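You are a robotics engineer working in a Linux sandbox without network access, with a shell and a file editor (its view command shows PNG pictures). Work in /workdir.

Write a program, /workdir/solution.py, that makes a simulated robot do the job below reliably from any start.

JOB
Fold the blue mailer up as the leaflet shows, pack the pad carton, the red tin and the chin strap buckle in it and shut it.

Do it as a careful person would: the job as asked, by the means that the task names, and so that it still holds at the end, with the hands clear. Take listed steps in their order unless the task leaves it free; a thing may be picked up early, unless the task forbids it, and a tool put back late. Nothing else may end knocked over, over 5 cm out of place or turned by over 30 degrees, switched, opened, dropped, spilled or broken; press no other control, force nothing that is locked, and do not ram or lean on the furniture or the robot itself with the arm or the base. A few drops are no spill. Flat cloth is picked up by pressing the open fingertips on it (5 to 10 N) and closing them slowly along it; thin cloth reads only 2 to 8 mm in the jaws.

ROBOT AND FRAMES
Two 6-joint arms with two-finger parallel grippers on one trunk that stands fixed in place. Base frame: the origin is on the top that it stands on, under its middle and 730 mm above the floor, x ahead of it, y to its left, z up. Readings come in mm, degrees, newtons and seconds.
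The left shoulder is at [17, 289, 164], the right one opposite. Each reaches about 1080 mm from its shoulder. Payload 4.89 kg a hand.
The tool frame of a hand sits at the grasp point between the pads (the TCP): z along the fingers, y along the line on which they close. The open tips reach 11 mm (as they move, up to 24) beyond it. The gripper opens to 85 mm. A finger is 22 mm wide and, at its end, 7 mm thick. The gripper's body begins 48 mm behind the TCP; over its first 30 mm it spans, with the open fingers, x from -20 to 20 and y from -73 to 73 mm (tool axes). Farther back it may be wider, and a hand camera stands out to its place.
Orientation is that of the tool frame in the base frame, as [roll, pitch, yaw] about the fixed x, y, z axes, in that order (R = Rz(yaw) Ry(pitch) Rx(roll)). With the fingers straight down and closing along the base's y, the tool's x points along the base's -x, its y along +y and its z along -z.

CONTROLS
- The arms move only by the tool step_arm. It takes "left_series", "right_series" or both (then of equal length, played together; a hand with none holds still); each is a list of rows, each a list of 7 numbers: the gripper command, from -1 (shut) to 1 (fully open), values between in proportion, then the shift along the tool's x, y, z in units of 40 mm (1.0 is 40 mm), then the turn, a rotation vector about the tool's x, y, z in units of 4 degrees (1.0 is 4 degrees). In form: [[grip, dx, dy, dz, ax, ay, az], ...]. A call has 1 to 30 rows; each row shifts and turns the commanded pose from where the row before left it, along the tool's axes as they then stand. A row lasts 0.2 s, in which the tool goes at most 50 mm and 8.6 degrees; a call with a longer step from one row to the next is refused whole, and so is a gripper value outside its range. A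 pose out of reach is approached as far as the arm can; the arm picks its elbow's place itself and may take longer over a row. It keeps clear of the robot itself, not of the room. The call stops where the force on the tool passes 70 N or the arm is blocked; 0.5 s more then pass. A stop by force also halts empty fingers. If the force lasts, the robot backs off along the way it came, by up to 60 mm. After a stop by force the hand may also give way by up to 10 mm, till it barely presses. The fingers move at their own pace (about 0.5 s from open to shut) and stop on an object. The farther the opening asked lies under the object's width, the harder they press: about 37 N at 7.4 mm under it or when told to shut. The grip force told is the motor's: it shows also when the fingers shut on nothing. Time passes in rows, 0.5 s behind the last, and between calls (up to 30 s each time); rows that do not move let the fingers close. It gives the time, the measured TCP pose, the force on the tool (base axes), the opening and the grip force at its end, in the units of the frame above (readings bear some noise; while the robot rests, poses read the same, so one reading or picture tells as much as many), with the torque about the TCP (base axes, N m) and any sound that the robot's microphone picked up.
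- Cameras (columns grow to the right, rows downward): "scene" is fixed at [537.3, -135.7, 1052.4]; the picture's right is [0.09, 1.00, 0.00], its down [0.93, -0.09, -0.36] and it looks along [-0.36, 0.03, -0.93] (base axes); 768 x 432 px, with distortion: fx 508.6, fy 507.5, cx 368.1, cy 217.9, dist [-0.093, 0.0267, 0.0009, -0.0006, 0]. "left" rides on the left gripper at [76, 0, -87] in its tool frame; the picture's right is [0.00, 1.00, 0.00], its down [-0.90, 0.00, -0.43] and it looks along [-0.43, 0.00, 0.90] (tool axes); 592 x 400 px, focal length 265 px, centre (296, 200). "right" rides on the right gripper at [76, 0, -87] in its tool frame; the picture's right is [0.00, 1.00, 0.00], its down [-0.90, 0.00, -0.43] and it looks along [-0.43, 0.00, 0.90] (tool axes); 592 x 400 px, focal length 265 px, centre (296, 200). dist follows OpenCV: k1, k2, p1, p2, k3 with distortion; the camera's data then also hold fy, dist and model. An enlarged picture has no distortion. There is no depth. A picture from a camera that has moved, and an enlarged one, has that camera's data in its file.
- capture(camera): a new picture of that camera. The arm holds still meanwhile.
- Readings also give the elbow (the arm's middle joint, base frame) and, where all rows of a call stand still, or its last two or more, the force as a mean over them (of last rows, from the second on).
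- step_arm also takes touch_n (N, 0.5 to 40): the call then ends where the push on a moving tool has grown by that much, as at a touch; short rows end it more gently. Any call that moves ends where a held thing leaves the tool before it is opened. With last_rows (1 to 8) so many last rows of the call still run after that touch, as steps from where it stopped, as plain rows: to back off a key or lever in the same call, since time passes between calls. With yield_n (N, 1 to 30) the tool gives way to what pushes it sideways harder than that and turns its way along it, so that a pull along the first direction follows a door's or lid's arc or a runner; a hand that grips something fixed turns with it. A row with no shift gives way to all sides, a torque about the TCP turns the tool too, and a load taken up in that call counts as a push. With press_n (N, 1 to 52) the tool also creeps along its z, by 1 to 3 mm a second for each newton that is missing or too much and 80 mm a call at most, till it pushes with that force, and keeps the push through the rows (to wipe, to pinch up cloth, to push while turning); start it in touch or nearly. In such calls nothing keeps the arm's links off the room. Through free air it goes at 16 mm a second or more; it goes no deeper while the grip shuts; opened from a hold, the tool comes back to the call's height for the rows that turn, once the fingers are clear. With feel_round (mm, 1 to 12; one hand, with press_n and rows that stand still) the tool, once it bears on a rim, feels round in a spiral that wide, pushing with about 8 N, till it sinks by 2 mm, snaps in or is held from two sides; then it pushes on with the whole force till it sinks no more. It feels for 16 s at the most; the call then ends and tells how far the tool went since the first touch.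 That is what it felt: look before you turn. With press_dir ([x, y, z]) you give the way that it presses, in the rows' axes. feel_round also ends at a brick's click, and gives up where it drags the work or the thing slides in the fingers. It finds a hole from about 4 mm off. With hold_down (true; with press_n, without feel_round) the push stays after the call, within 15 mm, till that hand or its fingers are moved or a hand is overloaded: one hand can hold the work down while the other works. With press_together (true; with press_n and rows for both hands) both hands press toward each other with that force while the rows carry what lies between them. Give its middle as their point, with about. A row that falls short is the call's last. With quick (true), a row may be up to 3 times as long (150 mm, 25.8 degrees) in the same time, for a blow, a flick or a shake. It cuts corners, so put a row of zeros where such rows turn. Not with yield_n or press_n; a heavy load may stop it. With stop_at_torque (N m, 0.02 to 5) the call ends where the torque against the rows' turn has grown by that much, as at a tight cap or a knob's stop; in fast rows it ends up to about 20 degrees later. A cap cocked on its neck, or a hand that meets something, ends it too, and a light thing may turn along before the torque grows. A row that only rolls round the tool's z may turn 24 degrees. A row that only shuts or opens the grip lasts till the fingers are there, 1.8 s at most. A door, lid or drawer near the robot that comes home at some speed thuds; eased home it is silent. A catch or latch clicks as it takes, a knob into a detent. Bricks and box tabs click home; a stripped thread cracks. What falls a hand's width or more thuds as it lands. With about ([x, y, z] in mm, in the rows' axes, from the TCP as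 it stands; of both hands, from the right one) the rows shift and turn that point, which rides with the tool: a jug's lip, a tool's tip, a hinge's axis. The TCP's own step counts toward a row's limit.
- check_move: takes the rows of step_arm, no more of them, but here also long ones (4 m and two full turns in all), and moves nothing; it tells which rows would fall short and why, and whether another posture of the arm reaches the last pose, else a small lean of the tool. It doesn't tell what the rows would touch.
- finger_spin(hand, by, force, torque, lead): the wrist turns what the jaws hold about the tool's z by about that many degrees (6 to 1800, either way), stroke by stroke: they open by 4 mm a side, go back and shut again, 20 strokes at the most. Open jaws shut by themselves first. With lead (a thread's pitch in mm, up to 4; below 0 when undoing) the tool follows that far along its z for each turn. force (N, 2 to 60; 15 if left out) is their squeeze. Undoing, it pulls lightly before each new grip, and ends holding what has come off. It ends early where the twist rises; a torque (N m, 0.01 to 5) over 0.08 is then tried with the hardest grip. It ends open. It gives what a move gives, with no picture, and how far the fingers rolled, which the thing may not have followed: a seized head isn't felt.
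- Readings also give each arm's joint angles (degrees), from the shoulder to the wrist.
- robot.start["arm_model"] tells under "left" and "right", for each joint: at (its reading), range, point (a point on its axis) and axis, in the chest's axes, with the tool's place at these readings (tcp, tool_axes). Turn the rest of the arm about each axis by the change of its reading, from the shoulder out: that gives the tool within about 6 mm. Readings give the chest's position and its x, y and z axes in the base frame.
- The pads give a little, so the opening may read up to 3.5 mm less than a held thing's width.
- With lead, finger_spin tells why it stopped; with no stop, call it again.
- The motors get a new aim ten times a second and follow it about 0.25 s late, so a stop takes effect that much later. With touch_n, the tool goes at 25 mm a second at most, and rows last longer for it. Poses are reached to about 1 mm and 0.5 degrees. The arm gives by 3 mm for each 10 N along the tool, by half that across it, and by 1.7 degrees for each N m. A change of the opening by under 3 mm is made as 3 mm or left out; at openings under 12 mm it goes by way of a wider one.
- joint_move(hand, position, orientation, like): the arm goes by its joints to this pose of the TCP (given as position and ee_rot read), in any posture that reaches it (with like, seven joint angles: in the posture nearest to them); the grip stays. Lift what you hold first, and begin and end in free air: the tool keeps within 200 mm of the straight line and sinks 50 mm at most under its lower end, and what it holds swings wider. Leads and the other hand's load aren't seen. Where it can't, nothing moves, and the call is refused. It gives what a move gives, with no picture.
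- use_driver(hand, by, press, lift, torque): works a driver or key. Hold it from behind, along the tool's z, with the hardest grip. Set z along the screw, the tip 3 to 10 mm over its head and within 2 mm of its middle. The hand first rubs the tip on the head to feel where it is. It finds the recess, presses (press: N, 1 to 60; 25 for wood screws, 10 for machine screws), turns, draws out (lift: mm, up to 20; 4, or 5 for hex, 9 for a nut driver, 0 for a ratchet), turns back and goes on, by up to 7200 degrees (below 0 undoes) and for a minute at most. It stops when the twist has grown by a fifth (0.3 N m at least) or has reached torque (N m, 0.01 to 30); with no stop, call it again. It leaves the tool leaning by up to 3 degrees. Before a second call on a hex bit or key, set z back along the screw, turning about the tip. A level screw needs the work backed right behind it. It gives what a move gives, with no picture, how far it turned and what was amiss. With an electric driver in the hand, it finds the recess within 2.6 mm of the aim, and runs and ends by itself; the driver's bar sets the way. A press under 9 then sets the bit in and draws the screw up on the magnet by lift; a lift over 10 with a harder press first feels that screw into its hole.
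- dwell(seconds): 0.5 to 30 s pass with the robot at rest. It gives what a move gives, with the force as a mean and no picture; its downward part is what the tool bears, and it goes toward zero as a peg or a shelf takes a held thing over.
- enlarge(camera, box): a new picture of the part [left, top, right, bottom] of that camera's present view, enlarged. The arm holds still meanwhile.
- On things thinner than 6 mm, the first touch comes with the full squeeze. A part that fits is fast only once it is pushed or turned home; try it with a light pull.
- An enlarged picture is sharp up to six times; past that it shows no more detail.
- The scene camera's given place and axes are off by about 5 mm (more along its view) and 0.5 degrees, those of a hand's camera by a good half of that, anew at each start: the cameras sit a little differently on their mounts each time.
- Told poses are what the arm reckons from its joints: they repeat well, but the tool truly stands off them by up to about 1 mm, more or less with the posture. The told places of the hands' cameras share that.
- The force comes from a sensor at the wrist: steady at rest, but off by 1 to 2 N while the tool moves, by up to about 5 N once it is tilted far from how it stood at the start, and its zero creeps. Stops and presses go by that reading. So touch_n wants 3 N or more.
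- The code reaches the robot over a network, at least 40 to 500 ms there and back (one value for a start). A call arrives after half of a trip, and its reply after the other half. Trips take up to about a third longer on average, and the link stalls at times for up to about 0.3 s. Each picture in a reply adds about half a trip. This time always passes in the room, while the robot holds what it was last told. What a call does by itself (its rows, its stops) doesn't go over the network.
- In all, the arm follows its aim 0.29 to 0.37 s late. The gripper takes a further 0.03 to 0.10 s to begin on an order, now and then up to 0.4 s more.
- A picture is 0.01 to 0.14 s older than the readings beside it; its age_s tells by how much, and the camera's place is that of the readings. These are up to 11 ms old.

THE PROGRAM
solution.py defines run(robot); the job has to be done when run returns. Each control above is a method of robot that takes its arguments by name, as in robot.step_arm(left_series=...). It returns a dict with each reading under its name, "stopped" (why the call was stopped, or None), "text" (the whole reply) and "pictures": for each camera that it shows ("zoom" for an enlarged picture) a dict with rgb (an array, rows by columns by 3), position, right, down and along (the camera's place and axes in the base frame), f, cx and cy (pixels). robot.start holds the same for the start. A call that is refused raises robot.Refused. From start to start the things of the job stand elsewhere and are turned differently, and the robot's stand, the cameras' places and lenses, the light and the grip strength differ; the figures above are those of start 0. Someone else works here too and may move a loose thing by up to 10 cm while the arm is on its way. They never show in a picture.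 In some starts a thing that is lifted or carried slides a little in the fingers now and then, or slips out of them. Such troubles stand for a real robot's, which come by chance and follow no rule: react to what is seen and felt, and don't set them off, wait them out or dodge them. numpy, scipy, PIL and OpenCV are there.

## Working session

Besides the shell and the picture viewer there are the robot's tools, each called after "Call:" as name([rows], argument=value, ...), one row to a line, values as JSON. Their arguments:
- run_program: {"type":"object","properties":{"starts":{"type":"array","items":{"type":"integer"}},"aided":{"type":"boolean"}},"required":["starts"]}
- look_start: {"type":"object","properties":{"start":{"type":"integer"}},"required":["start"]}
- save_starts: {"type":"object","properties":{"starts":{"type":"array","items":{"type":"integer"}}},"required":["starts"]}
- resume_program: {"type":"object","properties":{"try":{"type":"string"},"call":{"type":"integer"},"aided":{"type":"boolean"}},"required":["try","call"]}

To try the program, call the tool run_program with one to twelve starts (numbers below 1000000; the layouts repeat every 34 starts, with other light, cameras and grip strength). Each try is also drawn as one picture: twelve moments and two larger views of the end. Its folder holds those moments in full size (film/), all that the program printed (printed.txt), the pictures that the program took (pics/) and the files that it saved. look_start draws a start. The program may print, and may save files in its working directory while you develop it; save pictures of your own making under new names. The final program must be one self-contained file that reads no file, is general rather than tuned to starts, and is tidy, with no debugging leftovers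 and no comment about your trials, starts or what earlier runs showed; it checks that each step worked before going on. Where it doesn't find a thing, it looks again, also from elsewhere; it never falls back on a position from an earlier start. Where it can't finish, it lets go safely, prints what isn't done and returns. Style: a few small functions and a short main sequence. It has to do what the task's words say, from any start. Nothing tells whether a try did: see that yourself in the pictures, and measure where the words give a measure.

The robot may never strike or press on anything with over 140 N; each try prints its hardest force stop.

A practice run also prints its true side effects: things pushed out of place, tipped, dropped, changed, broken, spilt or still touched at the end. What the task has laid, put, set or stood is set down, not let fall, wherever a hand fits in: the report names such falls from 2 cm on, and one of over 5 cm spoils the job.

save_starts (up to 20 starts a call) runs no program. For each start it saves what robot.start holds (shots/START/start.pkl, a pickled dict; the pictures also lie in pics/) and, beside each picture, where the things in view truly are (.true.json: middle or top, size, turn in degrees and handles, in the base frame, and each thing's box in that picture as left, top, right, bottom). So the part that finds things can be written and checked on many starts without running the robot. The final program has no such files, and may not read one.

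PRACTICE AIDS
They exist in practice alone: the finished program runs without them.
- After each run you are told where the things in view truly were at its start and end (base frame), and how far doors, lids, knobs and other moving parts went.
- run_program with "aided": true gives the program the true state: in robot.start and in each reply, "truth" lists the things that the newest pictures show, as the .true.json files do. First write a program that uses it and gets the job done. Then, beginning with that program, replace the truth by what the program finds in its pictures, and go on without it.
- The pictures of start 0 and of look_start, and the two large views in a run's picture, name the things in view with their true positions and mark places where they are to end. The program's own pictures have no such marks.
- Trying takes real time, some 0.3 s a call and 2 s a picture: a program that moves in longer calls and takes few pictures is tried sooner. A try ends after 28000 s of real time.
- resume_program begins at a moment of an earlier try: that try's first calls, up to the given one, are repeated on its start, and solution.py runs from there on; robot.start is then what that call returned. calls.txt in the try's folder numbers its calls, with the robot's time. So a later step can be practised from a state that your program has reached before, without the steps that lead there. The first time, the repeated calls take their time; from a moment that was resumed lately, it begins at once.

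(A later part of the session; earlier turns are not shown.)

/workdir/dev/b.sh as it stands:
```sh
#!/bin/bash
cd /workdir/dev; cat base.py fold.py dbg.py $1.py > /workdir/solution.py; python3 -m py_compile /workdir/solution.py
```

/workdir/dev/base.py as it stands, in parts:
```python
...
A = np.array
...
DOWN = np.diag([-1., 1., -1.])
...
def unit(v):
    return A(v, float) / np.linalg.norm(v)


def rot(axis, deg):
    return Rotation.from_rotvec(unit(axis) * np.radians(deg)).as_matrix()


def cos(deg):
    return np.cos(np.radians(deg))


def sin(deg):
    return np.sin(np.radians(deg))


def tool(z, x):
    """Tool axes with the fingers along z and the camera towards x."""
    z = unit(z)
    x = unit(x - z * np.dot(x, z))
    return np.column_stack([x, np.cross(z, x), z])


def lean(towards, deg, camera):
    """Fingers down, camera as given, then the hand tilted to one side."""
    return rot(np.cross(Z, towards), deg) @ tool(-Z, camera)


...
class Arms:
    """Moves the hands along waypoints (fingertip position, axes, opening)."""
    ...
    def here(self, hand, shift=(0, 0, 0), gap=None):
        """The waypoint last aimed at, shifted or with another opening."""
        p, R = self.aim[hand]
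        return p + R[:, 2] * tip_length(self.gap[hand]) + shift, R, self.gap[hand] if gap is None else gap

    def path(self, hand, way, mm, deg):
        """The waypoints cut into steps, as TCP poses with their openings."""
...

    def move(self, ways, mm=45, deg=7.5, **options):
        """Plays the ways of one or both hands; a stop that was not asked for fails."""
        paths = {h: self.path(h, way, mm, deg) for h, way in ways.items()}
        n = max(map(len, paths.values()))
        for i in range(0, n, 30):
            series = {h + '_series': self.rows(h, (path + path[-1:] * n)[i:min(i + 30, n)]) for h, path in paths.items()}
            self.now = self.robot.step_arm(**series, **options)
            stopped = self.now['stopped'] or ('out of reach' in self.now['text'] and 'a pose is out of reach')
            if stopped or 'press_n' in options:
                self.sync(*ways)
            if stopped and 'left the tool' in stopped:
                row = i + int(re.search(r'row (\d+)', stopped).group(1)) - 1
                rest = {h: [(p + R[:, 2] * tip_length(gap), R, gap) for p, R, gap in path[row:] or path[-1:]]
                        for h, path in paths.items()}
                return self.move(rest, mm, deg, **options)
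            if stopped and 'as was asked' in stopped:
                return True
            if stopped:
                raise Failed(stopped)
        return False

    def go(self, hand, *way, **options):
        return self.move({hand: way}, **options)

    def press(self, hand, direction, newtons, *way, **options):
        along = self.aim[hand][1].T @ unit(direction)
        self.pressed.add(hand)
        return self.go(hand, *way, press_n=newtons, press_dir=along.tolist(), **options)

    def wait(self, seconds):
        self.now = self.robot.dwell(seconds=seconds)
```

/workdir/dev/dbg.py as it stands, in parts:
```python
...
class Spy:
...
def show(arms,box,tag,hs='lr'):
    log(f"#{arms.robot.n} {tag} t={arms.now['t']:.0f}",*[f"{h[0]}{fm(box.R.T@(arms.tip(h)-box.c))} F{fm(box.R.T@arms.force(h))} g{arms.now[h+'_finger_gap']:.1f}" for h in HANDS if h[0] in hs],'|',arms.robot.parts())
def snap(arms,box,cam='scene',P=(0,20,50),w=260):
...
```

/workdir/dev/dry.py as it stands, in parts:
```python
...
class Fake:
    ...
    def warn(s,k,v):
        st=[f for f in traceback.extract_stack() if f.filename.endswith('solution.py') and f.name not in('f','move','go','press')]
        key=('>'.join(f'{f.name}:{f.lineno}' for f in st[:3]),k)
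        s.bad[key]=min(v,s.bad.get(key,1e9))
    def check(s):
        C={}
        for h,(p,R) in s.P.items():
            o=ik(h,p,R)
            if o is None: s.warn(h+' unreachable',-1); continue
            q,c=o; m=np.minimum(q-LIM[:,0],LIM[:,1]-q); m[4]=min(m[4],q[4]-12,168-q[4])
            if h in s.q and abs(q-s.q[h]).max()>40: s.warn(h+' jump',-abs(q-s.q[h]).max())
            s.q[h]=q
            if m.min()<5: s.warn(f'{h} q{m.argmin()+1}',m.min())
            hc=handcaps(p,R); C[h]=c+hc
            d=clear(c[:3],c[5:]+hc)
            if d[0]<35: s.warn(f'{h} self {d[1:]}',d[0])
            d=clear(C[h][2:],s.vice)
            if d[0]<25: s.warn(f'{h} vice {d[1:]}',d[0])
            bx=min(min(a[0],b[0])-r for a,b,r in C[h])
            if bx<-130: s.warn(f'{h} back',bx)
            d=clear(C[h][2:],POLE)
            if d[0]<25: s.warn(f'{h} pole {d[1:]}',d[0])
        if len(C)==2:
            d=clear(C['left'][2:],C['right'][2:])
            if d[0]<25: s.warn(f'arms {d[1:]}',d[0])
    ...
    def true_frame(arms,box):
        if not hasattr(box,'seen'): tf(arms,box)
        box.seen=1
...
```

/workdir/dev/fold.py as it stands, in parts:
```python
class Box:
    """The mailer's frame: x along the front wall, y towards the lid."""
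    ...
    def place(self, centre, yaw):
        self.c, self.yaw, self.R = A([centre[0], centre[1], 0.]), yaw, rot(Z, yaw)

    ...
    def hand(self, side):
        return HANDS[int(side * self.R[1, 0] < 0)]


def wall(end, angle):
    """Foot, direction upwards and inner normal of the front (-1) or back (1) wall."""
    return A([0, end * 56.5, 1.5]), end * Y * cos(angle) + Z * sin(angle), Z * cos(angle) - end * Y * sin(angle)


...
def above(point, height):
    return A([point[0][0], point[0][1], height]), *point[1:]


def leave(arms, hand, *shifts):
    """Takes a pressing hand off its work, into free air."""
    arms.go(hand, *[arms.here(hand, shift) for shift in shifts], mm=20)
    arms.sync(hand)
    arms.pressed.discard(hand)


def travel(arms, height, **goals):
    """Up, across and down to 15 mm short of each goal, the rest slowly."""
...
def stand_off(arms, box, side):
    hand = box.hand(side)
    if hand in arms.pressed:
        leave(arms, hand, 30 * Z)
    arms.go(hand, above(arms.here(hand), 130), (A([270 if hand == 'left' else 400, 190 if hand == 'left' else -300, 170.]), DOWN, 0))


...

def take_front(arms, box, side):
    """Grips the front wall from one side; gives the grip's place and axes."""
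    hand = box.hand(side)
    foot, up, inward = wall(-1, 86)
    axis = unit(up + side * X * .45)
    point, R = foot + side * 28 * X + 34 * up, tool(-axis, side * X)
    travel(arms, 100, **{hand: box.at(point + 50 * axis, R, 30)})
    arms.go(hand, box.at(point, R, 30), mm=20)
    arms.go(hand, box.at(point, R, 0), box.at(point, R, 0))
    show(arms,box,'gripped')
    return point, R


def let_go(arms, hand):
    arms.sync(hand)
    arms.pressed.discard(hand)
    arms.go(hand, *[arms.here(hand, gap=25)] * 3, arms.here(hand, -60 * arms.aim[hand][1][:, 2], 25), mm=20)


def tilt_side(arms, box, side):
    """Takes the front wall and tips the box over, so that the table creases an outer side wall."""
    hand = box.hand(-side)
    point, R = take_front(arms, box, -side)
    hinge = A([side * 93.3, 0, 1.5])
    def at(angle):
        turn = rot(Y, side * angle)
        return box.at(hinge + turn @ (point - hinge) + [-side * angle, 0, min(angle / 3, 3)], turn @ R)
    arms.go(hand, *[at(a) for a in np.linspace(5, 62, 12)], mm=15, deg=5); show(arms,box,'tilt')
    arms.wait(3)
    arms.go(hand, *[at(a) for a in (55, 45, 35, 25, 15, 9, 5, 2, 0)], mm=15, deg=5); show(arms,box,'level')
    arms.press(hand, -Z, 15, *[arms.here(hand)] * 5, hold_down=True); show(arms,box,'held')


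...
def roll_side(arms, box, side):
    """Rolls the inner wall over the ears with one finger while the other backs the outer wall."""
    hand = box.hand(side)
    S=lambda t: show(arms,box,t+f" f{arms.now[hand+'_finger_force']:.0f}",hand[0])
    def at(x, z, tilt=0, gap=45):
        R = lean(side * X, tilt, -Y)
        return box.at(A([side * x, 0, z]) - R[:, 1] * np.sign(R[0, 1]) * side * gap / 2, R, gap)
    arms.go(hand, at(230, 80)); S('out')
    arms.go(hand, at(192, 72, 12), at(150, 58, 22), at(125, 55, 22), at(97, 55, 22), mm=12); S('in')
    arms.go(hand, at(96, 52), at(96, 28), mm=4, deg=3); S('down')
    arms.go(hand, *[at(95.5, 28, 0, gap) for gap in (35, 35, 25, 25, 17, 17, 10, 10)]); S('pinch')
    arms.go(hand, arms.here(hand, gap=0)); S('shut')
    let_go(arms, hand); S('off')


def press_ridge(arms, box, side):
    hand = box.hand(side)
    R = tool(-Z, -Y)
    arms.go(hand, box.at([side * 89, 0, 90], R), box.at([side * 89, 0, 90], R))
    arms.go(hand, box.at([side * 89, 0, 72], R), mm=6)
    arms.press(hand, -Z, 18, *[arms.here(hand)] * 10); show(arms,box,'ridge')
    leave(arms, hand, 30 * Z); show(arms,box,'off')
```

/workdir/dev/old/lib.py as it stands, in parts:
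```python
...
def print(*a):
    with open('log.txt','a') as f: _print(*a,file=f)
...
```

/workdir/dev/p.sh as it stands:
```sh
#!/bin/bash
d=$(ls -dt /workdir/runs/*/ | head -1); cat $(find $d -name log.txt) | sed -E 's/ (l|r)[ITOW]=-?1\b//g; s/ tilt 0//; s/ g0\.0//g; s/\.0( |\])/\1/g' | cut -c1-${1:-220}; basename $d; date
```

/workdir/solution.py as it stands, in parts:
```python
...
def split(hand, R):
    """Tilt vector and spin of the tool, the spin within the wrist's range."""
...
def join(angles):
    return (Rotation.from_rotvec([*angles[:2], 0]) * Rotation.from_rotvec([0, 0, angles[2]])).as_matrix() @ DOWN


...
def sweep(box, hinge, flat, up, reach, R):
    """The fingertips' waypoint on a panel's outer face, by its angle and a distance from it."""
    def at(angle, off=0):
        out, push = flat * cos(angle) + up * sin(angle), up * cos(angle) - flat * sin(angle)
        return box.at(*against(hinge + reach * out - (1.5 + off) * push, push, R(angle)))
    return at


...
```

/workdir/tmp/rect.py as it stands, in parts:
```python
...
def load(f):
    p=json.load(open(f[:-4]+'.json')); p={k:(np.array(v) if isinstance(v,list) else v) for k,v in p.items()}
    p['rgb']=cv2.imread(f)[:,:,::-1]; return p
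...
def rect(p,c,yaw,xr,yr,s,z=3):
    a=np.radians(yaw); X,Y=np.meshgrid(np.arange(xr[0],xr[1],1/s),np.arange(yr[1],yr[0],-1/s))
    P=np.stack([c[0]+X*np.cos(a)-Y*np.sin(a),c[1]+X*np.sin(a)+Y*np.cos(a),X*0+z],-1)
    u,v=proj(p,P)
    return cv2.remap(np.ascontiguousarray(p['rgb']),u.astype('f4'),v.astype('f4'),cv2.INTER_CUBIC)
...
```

```bash
cd /workdir && dev/p.sh 260 | sed 's/ lBE=90 lFE=90//'
```

```text
#6 gripped t=329 l[-27.2 -58.6 35.4] F[-1.1 -1.2 -0.1] g2.7 r[263.3 50.6 162.1] F[0.3 0.3 -0.9] | M[270 -64 4] -72 tilt 1 B=88 F=88 lI=86 lO=90 lT=93 rBE=83 rFE=84
#7 tilt t=335 l[4.3 -58.3 127.9] F[0.4 0.2 0.2] g2.7 r[263.4 50.6 162.1] F[-0.2 -0.2 -0.7] | M[267 -54 88] -73 tilt 62 B=88 F=88 lI=86 lO=90 lT=93 rBE=86 rFE=86
#9 level t=342 l[-27.9 -59.2 35.8] F[-0.9 -0.5 -0.5] g2.7 r[263.4 50.6 162.1] F[-0 0.2 -0.7] | M[270 -65 4] -72 tilt 1 B=88 F=88 lI=86 lO=90 lT=93 rBE=83 rFE=84
#10 held t=344 l[-27.4 -59.1 34.7] F[-4.8 -1.8 14.6] g2.7 r[263.4 50.6 162.2] F[0.1 0.4 -0.8] | M[270 -65 3] -72 tilt 1 B=88 F=88 lI=86 lO=90 lT=93 rBE=83 rFE=84
#13 raised t=354 l[-28 -58.1 33.7] F[-6.9 -1.4 17.2] g3.3 r[66.2 -0.1 67.4] F[2 1.8 4.1] | M[271 -64 2] -72 F=86 lFE=90 lI=86 lO=90 lT=93 lid=-1 rBE=90 rFE=90 rI=5 rO=90 rT=91
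#15 out f0 t=358 r[207.7 0.2 78.8] F[-0 0.3 -0.2] g44.7 | M[271 -65 2] -72 tilt 1 B=88 F=87 lI=86 lO=90 lT=93 rFE=84 rI=2 rO=45 rT=44
#16 in f0 t=362 r[76.2 -0.4 62.7] F[0.2 0.8 -0.6] g44.7 | M[271 -65 2] -72 F=87 lI=86 lO=90 lT=93 rBE=90 rFE=90 rI=6 rO=90 rT=77
#17 down f1 t=366 r[72.8 -0 27.9] F[-1 -0.3 1.9] g44.7 | M[271 -65 2] -72 B=88 F=87 lFE=90 lI=86 lO=90 lT=93 rBE=90 rFE=90 rI=36 rO=90 rT=99
#18 pinch f18 t=369 r[88.8 -0.3 28.6] F[-4.1 -3.6 6.9] g14.7 | M[271 -66 2] -72 B=88 F=86 lFE=90 lI=86 lO=90 lT=93 rBE=89 rFE=89 rI=97 rO=89 rT=75
#19 shut f37 t=370 r[90.9 -0.1 28.7] F[1.2 -2.4 6.7] g9.3 | M[271 -66 2] -72 F=86 lI=86 lO=90 lT=93 rBE=90 rFE=90 rI=111 rO=90 rT=69
#20 off f0 t=372 r[90.2 -0.3 87.5] F[0.1 0.5 -0.8] g25.2 | M[271 -66 2] -72 F=86 lI=86 lO=90 lT=93 rBE=90 rFE=90 rI=109 rO=90 rT=70
#23 ridge t=378 l[-27.7 -58.1 33.1] F[-2.4 0.5 16.2] g2.7 r[88.3 0.8 67.4] F[-0.4 -0.6 18.1] | M[271 -65 2] -72 F=86 lI=86 lO=90 lT=93 rBE=90 rFE=90 rI=109 rO=90 rT=70
#24 off t=379 l[-27.8 -58.3 33] F[1.3 0.4 11.6] g2.7 r[88.4 -0.4 90.2] F[0.6 -0.4 -0.5] | M[271 -65 2] -72 F=86 lFE=90 lI=86 lO=90 lT=93 lid=-1 rBE=90 rFE=90 rI=109 rO=90 rT=70
#29 snap M[270 -66 2] -72 lI=86 lO=90 lT=93 rBE=90 rFE=90 rI=109 rO=90 rT=70
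037_start0
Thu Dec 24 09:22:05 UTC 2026
```

```bash
cd /workdir && cat > dev/e7.py <<'E'
def run(robot):
    robot=Spy(robot); arms=Arms(robot); box=Box((271,-65),-72)
    arms.gap={'left':0,'right':0}; hand='right'
    S=lambda t: show(arms,box,t+f" f{arms.now[hand+'_finger_force']:.0f}",hand[0])
    for i in range(4):
        arms.go(hand, arms.here(hand,-3*Z), mm=1); S('drag')
    let_go(arms,hand); S('off')
    press_ridge(arms,box,1)
E
dev/b.sh e7
```

```text
(no output)
```

Call:
resume_program(try="037_start0", call=159, aided=true)

```text
start 0: the program ran to its end; ended at 385 s after 9 calls; force stops 0; side effects: spares box front is still touched; spares box flap is still touched; picture: runs/038_start0/film.png
truly, at the start (base frame, mm): blue mailer middle [175.0, -87.0, 2.0], turned 60.0 degrees; pad carton middle [214.0, -429.0, 9.0], turned 128.0 degrees; blue mailer inside top [171.0, -85.0, 3.0], turned 60.0 degrees; red tin middle [255.0, 253.0, 9.0], turned 139.0 degrees; chin strap buckle middle [161.0, 295.0, 8.0], turned -29.0 degrees; vice screw bar middle [380.0, 428.0, 216.0], turned to -0.0 degrees (shut 0.0, open 200.0); blue mailer right inner wall middle [272.0, 81.0, 2.0], turned to 0.0 degrees (shut 90.0, open 0.0); blue mailer right front ear middle [307.0, -31.0, 2.0], turned to -0.0 degrees (shut 90.0, open 0.0); blue mailer right wall top middle [255.0, 51.0, 2.0], turned to 0.0 degrees (shut 90.0, open 0.0); vice jaw middle [380.0, 502.0, 240.0], slid to -0.0 (shut 0.0, open 80.0); blue mailer right outer wall middle [237.0, 21.0, 2.0], turned to -0.0 degrees (shut 90.0, open 0.0)
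truly, at the end (base frame, mm): blue mailer middle [270.0, -65.0, 4.0], turned -72.0 degrees; pad carton middle [214.0, -429.0, 9.0], turned 128.0 degrees; blue mailer inside top [274.0, -64.0, 5.0], turned -72.0 degrees; red tin middle [255.0, 253.0, 9.0], turned 139.0 degrees; blue mailer front wall middle [215.0, -83.0, 33.0], turned to 88.5 degrees (shut 90.0, open 0.0); blue mailer right wall top middle [296.0, -152.0, 67.0], turned to 87.9 degrees (shut 90.0, open 0.0); blue mailer right lid wing middle [356.0, -148.0, 124.0], turned to -1.0 degrees (shut 90.0, open 0.0); blue mailer left front ear middle [211.0, 10.0, 33.0], turned to 89.5 degrees (shut 90.0, open 0.0); blue mailer right inner wall middle [296.0, -148.0, 36.0], turned to 91.5 degrees (shut 90.0, open 0.0); blue mailer right outer wall middle [298.0, -155.0, 35.0], turned to 89.6 degrees (shut 90.0, open 0.0); blue mailer left inner wall middle [243.0, 16.0, 35.0], turned to 86.5 degrees (shut 90.0, open 0.0); blue mailer left wall top middle [240.0, 20.0, 66.0], turned to 92.8 degrees (shut 90.0, open 0.0); blue mailer right back ear middle [327.0, -142.0, 35.0], turned to 89.5 degrees (shut 90.0, open 0.0); blue mailer left outer wall middle [240.0, 23.0, 35.0], turned to 89.6 degrees (shut 90.0, open 0.0); blue mailer right front ear middle [266.0, -161.0, 33.0], turned to 89.5 degrees (shut 90.0, open 0.0); blue mailer lid middle [323.0, -48.0, 124.0], turned to -1.6 degrees (shut 90.0, open 0.0)
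truly, parts that move: vice screw bar turns from 0 (shut) to 200 (open) degrees: -0 at the start, -0 to -0 on the way, -0 at the end; blue mailer right inner wall turns from 90 (shut) to 0 (open) degrees: 0 at the start, 0 to 111.1 on the way, 91.5 at the end; blue mailer right front ear turns from 90 (shut) to 0 (open) degrees: -0 at the start, -0 to 90.2 on the way, 89.5 at the end; blue mailer right wall top turns from 90 (shut) to 0 (open) degrees: 0 at the start, 0 to 99.2 on the way, 87.9 at the end; vice jaw slides from 0 (shut) to 80 (open) mm: -0 at the start, -0 to -0 on the way, -0 at the end; blue mailer right outer wall turns from 90 (shut) to 0 (open) degrees: -0 at the start, -0 to 90.4 on the way, 89.6 at the end; blue mailer left wall top turns from 90 (shut) to 0 (open) degrees: 93 at the start, 92.8 to 93 on the way, 92.8 at the end; blue mailer front wall turns from 90 (shut) to 0 (open) degrees: 86.9 at the start, 86.3 to 88.7 on the way, 88.5 at the end
```

```bash
cd /workdir && dev/p.sh 260 | sed 's/ lBE=90 lFE=90//'
```

```text
#1 drag f36 t=371 r[90.4 -1.3 28.6] F[0 -6.7 20.6] g9.3 | M[271 -66 2] -72 F=86 lI=86 lO=90 lT=93 rBE=90 rFE=90 rI=111 rO=90 rT=69
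#2 drag f37 t=372 r[90.3 -1.2 28.5] F[0.5 -8.5 28.3] g9.3 | M[271 -65 2] -72 F=86 lI=86 lO=90 lT=93 rBE=90 rFE=90 rI=111 rO=90 rT=70
#3 drag f37 t=374 r[90.4 -1.1 28.3] F[0.5 -8.1 29.4] g9.3 | M[271 -65 2] -72 F=86 lI=86 lO=90 lT=93 rBE=90 rFE=90 rI=109 rO=90 rT=71
  HEARD 4 click, click
#4 drag f37 t=375 r[90.3 -0.8 27] F[1.1 -11.3 40] g9.6 | M[271 -65 2] -72 F=86 lI=86 lO=90 lT=93 rBE=90 rFE=90 rI=99 rO=90 rT=81
#5 off f0 t=378 r[89.9 -1.8 74.8] F[0.2 0.7 -1.1] g25.2 | M[271 -65 4] -72 tilt 3 F=89 lI=86 lO=90 lT=93 rBE=90 rFE=90 rI=98 rO=90 rT=81
#8 ridge t=383 l[-27.9 -59 32.4] F[1.2 -0.4 14.6] g2.7 r[88.6 2.6 65.5] F[-0.7 1.7 18.3] | M[271 -65 2] -72 F=86 lI=86 lO=90 lT=93 rBE=90 rFE=90 rI=92 rO=90 rT=89
#9 off t=384 l[-27.9 -59.2 32.3] F[-0.8 -2.9 14.2] g2.7 r[88.7 0.2 87.7] F[0.3 0 -0.8] | M[270 -65 4] -72 tilt 2 F=88 lFE=90 lI=86 lO=90 lT=93 lid=-2 rBE=90 rFE=90 rI=92 rO=90 rT=88
038_start0
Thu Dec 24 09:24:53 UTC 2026
```

```bash
cd /workdir && cat tmp/rect.py; cat tmp/geo.py | head -60; ls runs; for r in runs/00[1-9]*; do echo $r $(ls $r/pics/*.png | wc -l); done
```

```text
import numpy as np, cv2, json,sys
def load(f):
    p=json.load(open(f[:-4]+'.json')); p={k:(np.array(v) if isinstance(v,list) else v) for k,v in p.items()}
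    p['rgb']=cv2.imread(f)[:,:,::-1]; return p
def proj(p,P):
    d=P-p['position']; z=d@p['along']; x=d@p['right']/z; y=d@p['down']/z
    if 'dist' in p:
        k1,k2,p1,p2,k3=p['dist']; r=x*x+y*y; s=1+k1*r+k2*r*r+k3*r**3
        x,y=x*s+2*p1*x*y+p2*(r+2*x*x), y*s+p1*(r+2*y*y)+2*p2*x*y
    return p['cx']+p['f']*x,p['cy']+p.get('fy',p['f'])*y
def rect(p,c,yaw,xr,yr,s,z=3):
    a=np.radians(yaw); X,Y=np.meshgrid(np.arange(xr[0],xr[1],1/s),np.arange(yr[1],yr[0],-1/s))
    P=np.stack([c[0]+X*np.cos(a)-Y*np.sin(a),c[1]+X*np.sin(a)+Y*np.cos(a),X*0+z],-1)
    u,v=proj(p,P)
    return cv2.remap(np.ascontiguousarray(p['rgb']),u.astype('f4'),v.astype('f4'),cv2.INTER_CUBIC)
if __name__=='__main__':
    p=load('runs/004_start28/pics/006_zoom.png')
    im=rect(p,(302,55),84,(-250,250),(-150,310),3)[:,:,::-1].copy()
    for x in range(-250,251,50):
        cv2.line(im,((x+250)*3,0),((x+250)*3,15),(0,0,255),1); cv2.putText(im,str(x),((x+250)*3,30),0,.5,(0,0,255))
    for y in range(-150,311,50):
        cv2.line(im,(0,(310-y)*3),(15,(310-y)*3),(0,0,255),1); cv2.putText(im,str(y),(20,(310-y)*3),0,.5,(0,0,255))
    cv2.imwrite('tmp/a.png',im)
import pickle, numpy as np, cv2, json, collections
D=collections.defaultdict(list)
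others=collections.defaultdict(list)
for i in range(34):
    t=json.load(open(f'shots/{i}/pics/000_scene.true.json'))['things']
    d={x['name']:x for x in t}
    m=d['blue mailer']; c=np.array(m['centre']); a=np.radians(m['yaw'])
    R=np.array([[np.cos(a),-np.sin(a),0],[np.sin(a),np.cos(a),0],[0,0,1]])
    for n,x in d.items():
        if n.startswith('blue mailer ') and 'pivot' in x:
            D[n].append(np.r_[(np.array(x['centre'])-c)@R,(np.array(x['pivot'])-c)@R,np.array(x['axis'])@R, (np.array(x['handles'][0])-c)@R if 'handles' in x else [0,0,0], x['shut_open']])
        elif not n.startswith('blue'):
            others[n].append((i,x.get('centre')))
np.set_printoptions(suppress=True,linewidth=200,precision=1)
for n,v in sorted(D.items()): print(n,len(v),np.mean(v,0))
for n,v in others.items(): print(n,len(v), v[:6] if 'vice' in n or 'leaf' in n else '')
002_start1
004_start20
004_start28
005_start28
006_start28
007_start28
008_start28
009_start28
010_start28
011_start28
012_start28
013_start0
014_start0
015_start0
016_start0
017_start0
018_start0
019_start0
020_start0
021_start0
022_start0
023_start0
024_start0
025_start0
026_start0
027_start0
028_start0
029_start0
030_start0
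031_start0
032_start0
033_start0
034_start0
035_start0
036_start0
037_start0
038_start0
runs/002_start1 3
runs/004_start20 9
runs/004_start28 9
runs/005_start28 8
runs/006_start28 6
runs/007_start28 6
runs/008_start28 8
runs/009_start28 6
```

View /workdir/shots/0/pics/000_scene.png

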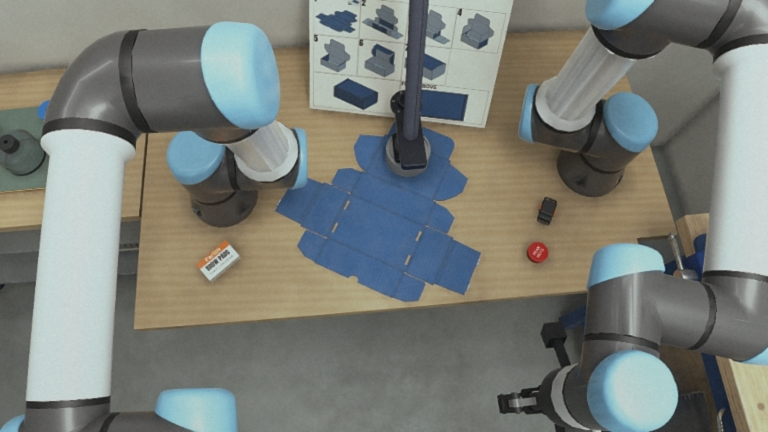

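```bash
cd /workdir && python3 tmp/rect.py
```

```text
(no output)
```

View /workdir/tmp/a.png

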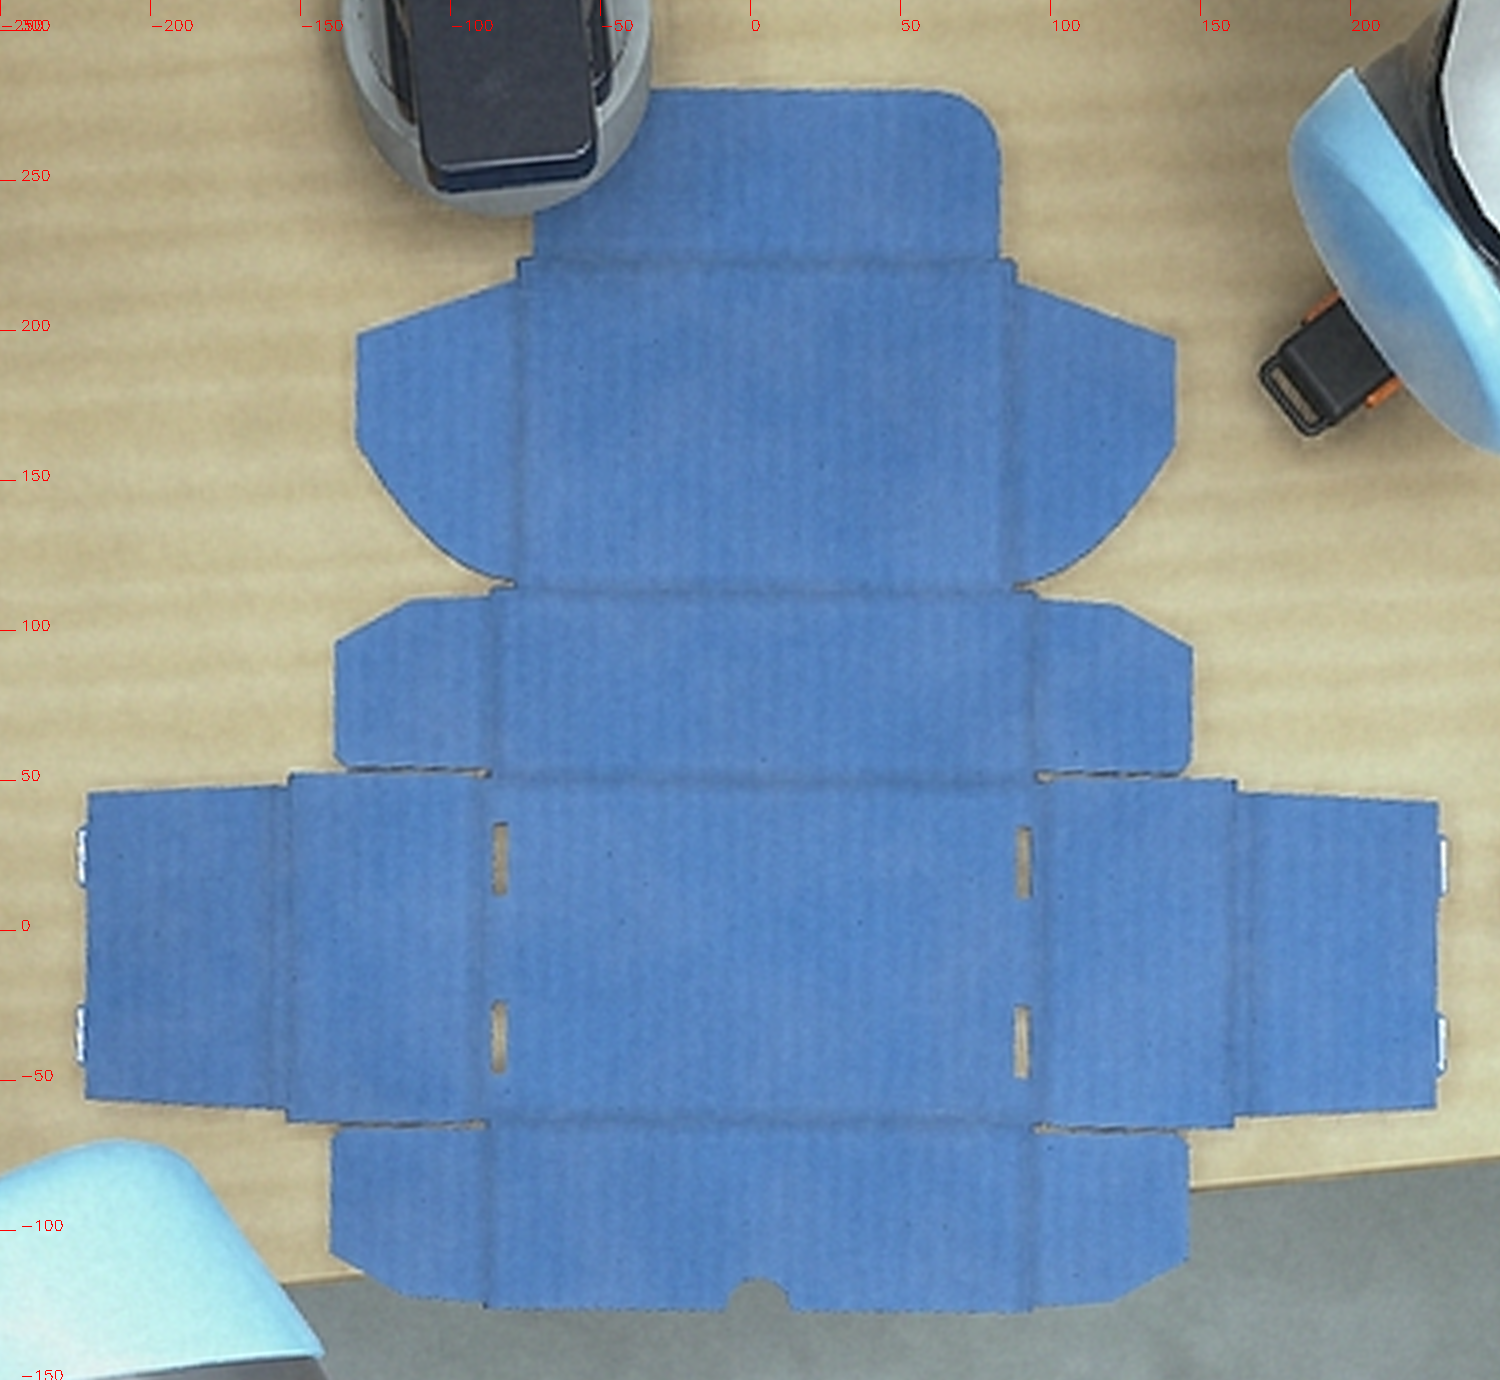

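```bash
cd /workdir && python3 - <<'E'
s=open('dev/fold.py').read()
s=s.replace("""    arms.go(hand, arms.here(hand, gap=0)); S('shut')
    let_go(arms, hand); S('off')
""","""    arms.go(hand, arms.here(hand, gap=0)); S('shut')
    arms.press(hand, -Z, 42, *[arms.here(hand)] * 8); S('drag')
    let_go(arms, hand); S('off')
""")
s=s.replace("def take_front(arms, box, side):","def take_front(arms, box, side, angle):").replace("foot, up, inward = wall(-1, 86)\n    axis = unit(up + side","foot, up, inward = wall(-1, angle)\n    axis = unit(up + side").replace("take_front(arms, box, -side)","take_front(arms, box, -side, 86 if side < 0 else 88)")
open('dev/fold.py','w').write(s)
open('dev/lid.py','w').write('''

def lid_point(lid, tuck=0, reach=0, off=0):
    """A point of the tuck, by the lid's angle from upright, the tuck's own and the way along and off it."""
    way = lambda angle: Z * cos(angle) - Y * sin(angle)
    return A([0, 58.3, 63.8]) + 110.8 * way(lid) + reach * way(lid + tuck) + off * way(lid + tuck - 90)


def fold_tuck(arms, box, side):
    """Takes the tuck by its end and turns it over."""
    hand = box.hand(side)
    def at(angle, gap=0, back=0):
        R = rot(X, angle - 2) @ tool(-side * X * cos(25) - Z * sin(25), Z)
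        return box.at(lid_point(-2, angle, 21) + side * 52 * X - back * R[:, 2], R, gap)
    travel(arms, 240, **{hand: at(0, 30, 70)})
    arms.go(hand, at(0, 30), mm=20)
    arms.go(hand, at(0), at(0)); show(arms,box,'tuck gripped')
    arms.go(hand, *[at(a) for a in range(10, 121, 10)], deg=5); show(arms,box,'tuck top')
    arms.wait(3)
    arms.go(hand, *[at(a) for a in range(110, 69, -10)], deg=5); show(arms,box,'tuck back')
    arms.go(hand, at(70, 25), at(70, 25), at(70, 25), at(70, 25, 110), mm=20); show(arms,box,'tuck off')


def fold_wing(arms, box, side):
    """Sweeps a wing round with one finger and squeezes it against the lid, which the other backs."""
    hand = box.hand(side)
    R = tool(-side * X * cos(12) - Z * sin(12), Z)
    def at(out, ahead, gap=50):
        """The waypoint by the leading finger's pad, measured from the wing's crease."""
        return box.at([side * (82.4 + out), 60.5 - ahead + gap / 2, 122], R, gap)
    arc = lambda a: at(40 * cos(a) + 1.5 * sin(a), 40 * sin(a) - 7.5 * (a < 90) - 1.5 * cos(a))
    start = at(40, -20)
    travel(arms, 210, **{hand: at(110, -20)})
    arms.go(hand, start, mm=25); show(arms,box,'wing start')
    for a in (0,30,60,85,110,125):
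        arms.go(hand, *([arc(a-15)] if a else []), arc(a), mm=6); show(arms,box,f'wing {a}')
    arms.go(hand, at(-42, 33, 38), mm=6); show(arms,box,'wing')
    arms.go(hand, *[at(-42, 24, 25.5)] * 3); show(arms,box,'wing top')
    arms.wait(4); show(arms,box,'wing top')
    arms.go(hand, at(-42, 33, 38), at(-42, 33, 38), arc(125), arc(110), at(15, 40), at(90, 40), mm=10); show(arms,box,'wing off')


def hold_ridge(arms, box, side):
    hand = box.hand(side)
    travel(arms, 130, **{hand: box.at([side * 98, -15, 70], lean(side * X, 18, side * X))})
    arms.press(hand, -Z, 35, *[arms.here(hand)] * 5, hold_down=True); show(arms,box,'ridge held')


def shut_lid(arms, box, side):
    """Leads the tuck in behind the front wall with a fingertip, then presses the lid down."""
    hand = box.hand(side)
    def at(lid, tuck, off=0):
        R = lean(-Y, np.clip(lid + tuck - 130, 0, 25), -Y)
        return box.at(lid_point(lid, tuck, 31, 1.5 + off) + 11 * R[:, 0], R)
    travel(arms, 230, **{hand: at(-2, 70, 22)})
    for p in ((-2, 80), (0, 92), (10, 93), (25, 97), (40, 104), (52, 110), (60, 111), (65, 108), (70, 103)):
        arms.go(hand, at(*p), mm=6); show(arms,box,f'shut {p}')
    snap(arms,box)
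    arms.go(hand, at(70, 103, 25), mm=6); show(arms,box,'off')
    R = tool(-Z, -Y)
    top = lambda a: box.at(lid_point(a, 0, -14, 1.5) + 11 * R[:, 0], R)
    arms.go(hand, above(arms.here(hand), 160), top(45))
    arms.go(hand, *[top(a) for a in (55, 65, 75, 85)], mm=6); show(arms,box,'down')
    for n in (6,12):
        arms.press(hand, -Z, n, *[arms.here(hand)] * 10); show(arms,box,'pressed')
    leave(arms, hand, 15 * Z, 70 * Z); show(arms,box,'off')
''')
open('dev/b.sh','w').write('''#!/bin/bash
cd /workdir/dev; cat base.py fold.py lid.py dbg.py $1.py > /workdir/solution.py; python3 -m py_compile /workdir/solution.py
''')
open('dev/e7.py','w').write('''def run(robot):
    robot=Spy(robot); arms=Arms(robot); box=Box((270,-65),-72)
    arms.gap={'left':0,'right':0}
    let_go(arms,'left'); true_frame(arms,box)
    take_front(arms,box,-1,88.5); arms.press('left', -Z, 10, *[arms.here('left')] * 5, hold_down=True)
    fold_tuck(arms,box,1)
    fold_wing(arms,box,1)
    let_go(arms,'left'); stand_off(arms,box,-1); true_frame(arms,box)
    take_front(arms,box,1,88.5); arms.press('right', -Z, 10, *[arms.here('right')] * 5, hold_down=True)
    fold_wing(arms,box,-1)
    let_go(arms,'right'); stand_off(arms,box,1); snap(arms,box); true_frame(arms,box)
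    hold_ridge(arms,box,-1)
    shut_lid(arms,box,1)
    stand_off(arms,box,-1); stand_off(arms,box,1); arms.wait(5)
    snap(arms,box)
''')
E
dev/b.sh e7; NOTF=1 python3 dev/dry.py 0
```

```text
start 0 t 167 calls 76
   left back -390 run:532>hold_ridge:449>travel:196
   right back -260 run:531>stand_off:218
   right q5 2 run:526>fold_tuck:424
   right self (2, 5) 22 run:526>fold_tuck:425
   row too long -1 run:527>fold_wing:437>travel:196
   left self (1, 2) -94 run:530>fold_wing:444
   left vice (5, 1) 15 run:530>fold_wing:438
   left q3 -8 run:530>fold_wing:440
   left vice (5, 7) -2 run:530>fold_wing:437>travel:198
   left self (0, 0) -52 run:530>fold_wing:440
   left jump -355 run:530>fold_wing:444
   left self (1, 1) -51 run:530>fold_wing:440
   left vice (2, 5) -67 run:530>fold_wing:440
   left q4 -10 run:530>fold_wing:444
   left self (2, 2) -89 run:530>fold_wing:444
   left vice (2, 0) -33 run:530>fold_wing:444
   left vice (2, 1) -31 run:530>fold_wing:440
   left vice (2, 7) -59 run:530>fold_wing:444
   left unreachable -1 run:530>fold_wing:444
   left pole (1, 1) -27 run:530>fold_wing:444
   left self (2, 1) -46 run:532>hold_ridge:449>travel:196
   arms (9, 6) 7 run:533>shut_lid:467
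```

```bash
cd /workdir && cat > tmp/top.py <<'E'
import sys; sys.path.insert(0,'tmp')
from rect import *
ims=[]
for n in map(int,sys.argv[1:]):
    p=load(f'shots/{n}/pics/000_scene.png')
    im=rect(p,(0,0),90,(-750,750),(-450,500),.42,0)[:,:,::-1].copy()
    for x in range(-400,500,100):
        r=int((500+x)*.42); cv2.line(im,(0,r),(25,r),(0,0,255),1); cv2.putText(im,str(x),(27,r+4),0,.4,(0,0,255))
    cv2.putText(im,str(n),(560,20),0,.7,(0,0,255),2); ims.append(im)
while len(ims)%3: ims.append(ims[0]*0)
cv2.imwrite('tmp/a.png',np.vstack([np.hstack(ims[i:i+3]) for i in range(0,len(ims),3)]))
E
python3 tmp/top.py 0 1 2 3 4 5 6 7 8; grep -i -m3 wall runs/021_start0/*.txt | cut -c1-300
```

```text
(no output)
```

View /workdir/tmp/a.png

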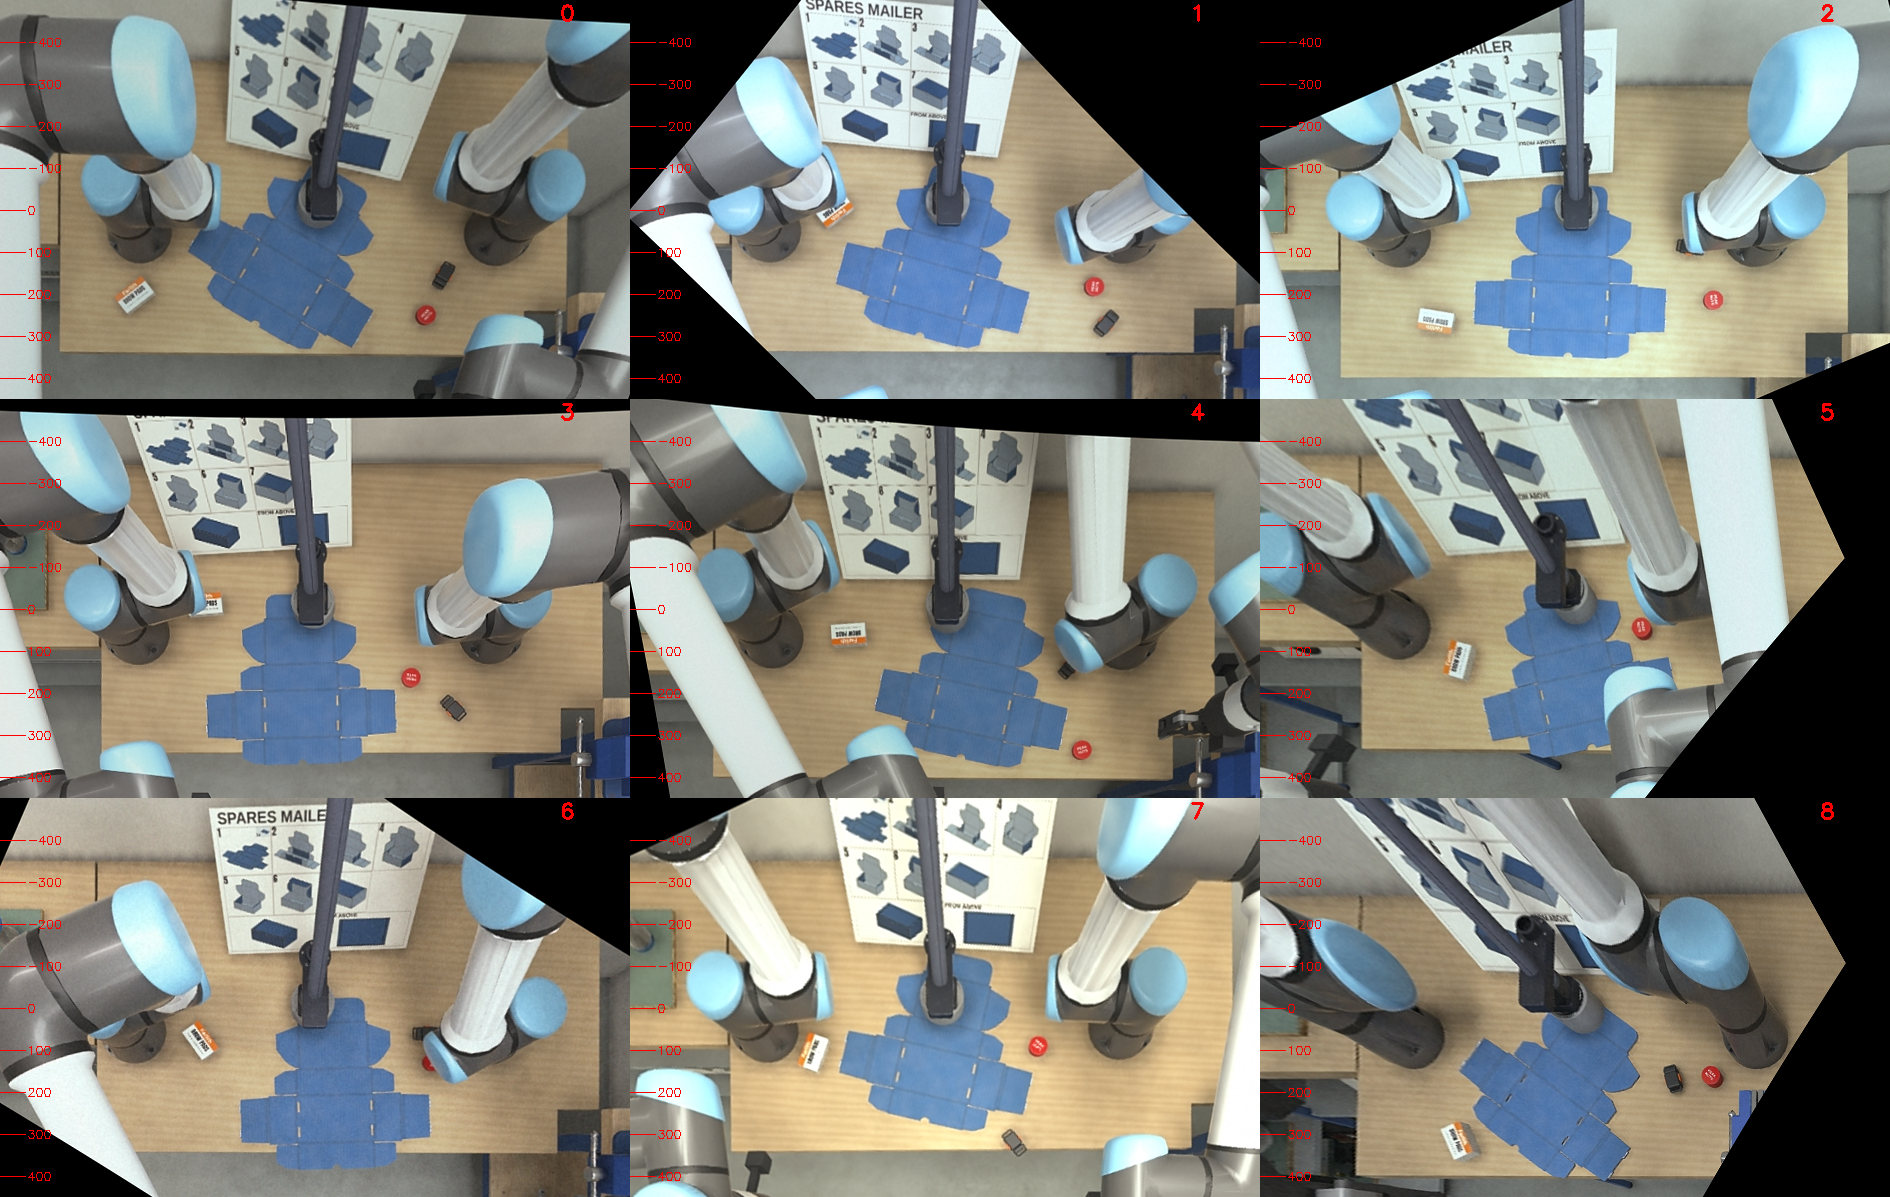

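```bash
cd /workdir && python3 - <<'E'
s=open('dev/lid.py').read()
s=s.replace("R = tool(-side * X * cos(12) - Z * sin(12), Z)","R = tool(-side * X * cos(38) - Z * sin(38), Z)")
s=s.replace("box.at([side * (82.4 + out), 60.5 - ahead + gap / 2, 122], R, gap)","box.at(A([side * (82.4 + out), 60.5 - ahead + gap / 2, 120]) - 11 * R[:, 0], R, gap)")
s=s.replace("""    start = at(40, -20)
    travel(arms, 210, **{hand: at(110, -20)})
    arms.go(hand, start, mm=25); show(arms,box,'wing start')
""","""    travel(arms, 250, **{hand: at(36, -22)}); show(arms,box,'wing start')
""")
s=s.replace("at(15, 40), at(90, 40), mm=10)","at(15, 40), above(at(20, 40), 200), mm=12)")
s=s.replace("cos(25) - Z * sin(25)","cos(32) - Z * sin(32)")
open('dev/lid.py','w').write(s)
s=open('dev/dry.py').read()
s=s.replace("if bx<-130: s.warn(f'{h} back',bx)","if bx<E-640: s.warn(f'{h} back',bx-(E-700))")
open('dev/dry.py','w').write(s)
s=open('dev/base.py').read()
s=s.replace("def move(self, ways, mm=45, deg=7.5","def move(self, ways, mm=42, deg=7.5")
open('dev/base.py','w').write(s)
E
dev/b.sh e7; NOTF=1 python3 dev/dry.py 0
```

```text
start 0 t 164 calls 74
   right q5 -3 run:524>fold_tuck:424
   right q6 1 run:524>fold_tuck:422
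   right self (1, 5) 27 run:524>fold_tuck:425
   right self (2, 5) -5 run:524>fold_tuck:425
   row too long -1 run:525>fold_wing:436>travel:196
   left q3 0 run:528>fold_wing:438
   left self (2, 1) 0 run:528>fold_wing:438
   left self (1, 1) -6 run:528>fold_wing:438
   left vice (3, 1) 10 run:528>fold_wing:440
   arms (9, 6) 7 run:531>shut_lid:465
```

```bash
cd /workdir && cat > dev/e7.py <<'E'
def run(robot):
    robot=Spy(robot); arms=Arms(robot); box=Box((270,-65),-72)
    arms.gap={'left':0,'right':0}
    stand_off(arms,box,1)
    let_go(arms,'left'); true_frame(arms,box)
    g=take_front(arms,box,-1,88.5); box.place((270,-170),-72); arms.go('left',box.at(*g),mm=20)
    let_go(arms,'left'); stand_off(arms,box,-1); true_frame(arms,box)
    take_front(arms,box,1,88.5); arms.press('right', -Z, 10, *[arms.here('right')] * 5, hold_down=True)
    fold_tuck(arms,box,-1)
    fold_wing(arms,box,-1)
    let_go(arms,'right'); stand_off(arms,box,1); true_frame(arms,box)
    take_front(arms,box,-1,88.5); arms.press('left', -Z, 10, *[arms.here('left')] * 5, hold_down=True)
    fold_wing(arms,box,1)
    let_go(arms,'left'); stand_off(arms,box,-1); snap(arms,box); true_frame(arms,box)
    hold_ridge(arms,box,1)
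    shut_lid(arms,box,-1)
    stand_off(arms,box,-1); stand_off(arms,box,1); arms.wait(5)
    snap(arms,box)
E
python3 - <<'E'
s=open('/workdir/dev/fold.py').read()
s=s.replace("(A([270 if hand == 'left' else 400, 190 if hand == 'left' else -300, 170.]), DOWN, 0))","(box.c + ([0, 250, 170] if hand == 'left' else [130, -240, 170]), DOWN, 0))")
open('/workdir/dev/fold.py','w').write(s)
E
dev/b.sh e7; NOTF=1 python3 dev/dry.py 0
```

```text
start 0 t 184 calls 82
   right self (1, 3) 7 run:529>let_go:353
   right back 43 run:529>stand_off:218
   right q3 5 run:526>take_front:344
   left pole (4, 0) 13 run:527>fold_tuck:422
   left q4 -13 run:527>fold_tuck:422
   left pole (1, 1) 14 run:527>fold_tuck:424
   left jump -356 run:527>fold_tuck:424
   row too long -1 run:528>fold_wing:436>travel:196
   left vice (3, 1) -17 run:528>fold_wing:436>travel:198
   arms (6, 9) 7 run:534>shut_lid:465
   arms (8, 0) -23 run:534>shut_lid:464
   arms (5, 0) -22 run:534>shut_lid:461
```

```bash
cd /workdir && python3 - <<'E'
s=open('dev/lid.py').read()
s=s.replace("cos(32) - Z * sin(32)","cos(PT) - Z * sin(PT)").replace("cos(38) - Z * sin(38)","cos(PW) - Z * sin(PW)")
s="\nPT, PW = 18, 30\n"+s
open('dev/lid.py','w').write(s)
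open('dev/sweep.py','w').write('''import sys,itertools,os
sys.path[:0]=['/workdir/dev']
from dry import *
import solution as S
S.show=S.snap=S.log=lambda *a,**k:0
LIMIT={'self':20,'arms':15,'vice':10,'pole':20,'back':20}
def trial(fn,start=0):
    f=Fake(start); a=S.Arms(f)
    for h,y in(('left',200),('right',-300)): a.go(h,(A([380,y,250.]),S.DOWN,0))
    f.bad={}; fn(a); B={}
    for (w,k),v in f.bad.items():
        lim=next((l for n,l in LIMIT.items() if n in k),3)
        if v<lim:
            k=k.split(' (')[0]
            if v<B.get(k,(1e9,))[0]: B[k]=(v,w.split('>')[0].split(':')[0],k)
    return ' '.join(f'{k}={v:.0f}@{w};' for k,(v,w,_) in B.items())
''')
open('tmp/s1.py','w').write('''import sys; sys.path.insert(0,'/workdir/dev')
from sweep import *
for side,ys,yaws in((1,(-60,0),(-45,-55,-65)),(-1,(-60,-120),(-100,-115,-130))):
  for cy in ys:
    for yaw in yaws:
        def fn(a):
            b=S.Box((E-85,cy),yaw); S.take_front(a,b,-side,88)
            if side>0: S.fold_tuck(a,b,side)
            S.fold_wing(a,b,side); S.let_go(a,b.hand(-side))
        print(side,cy,yaw,trial(fn))
''')
E
dev/b.sh e7; time python3 tmp/s1.py
```

```text
1 -60 -45 
1 -60 -55 
1 -60 -65 
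1 0 -45 
1 0 -55 right q5=3@fold_tuck;
1 0 -65 right q5=-3@fold_tuck;
-1 -60 -100 left vice=-44@fold_wing;
-1 -60 -115 left vice=-8@fold_wing;
-1 -60 -130 
-1 -120 -100 right back=-18@let_go; right q3=-1@take_front; right self=-10@take_front; left vice=-43@fold_wing;
-1 -120 -115 right back=5@let_go; right q3=-1@take_front; right self=-10@take_front; left vice=-2@fold_wing;
-1 -120 -130 right q3=3@take_front; right self=13@take_front;
real	0m8.450s
user	0m8.469s
sys	0m0.068s
```

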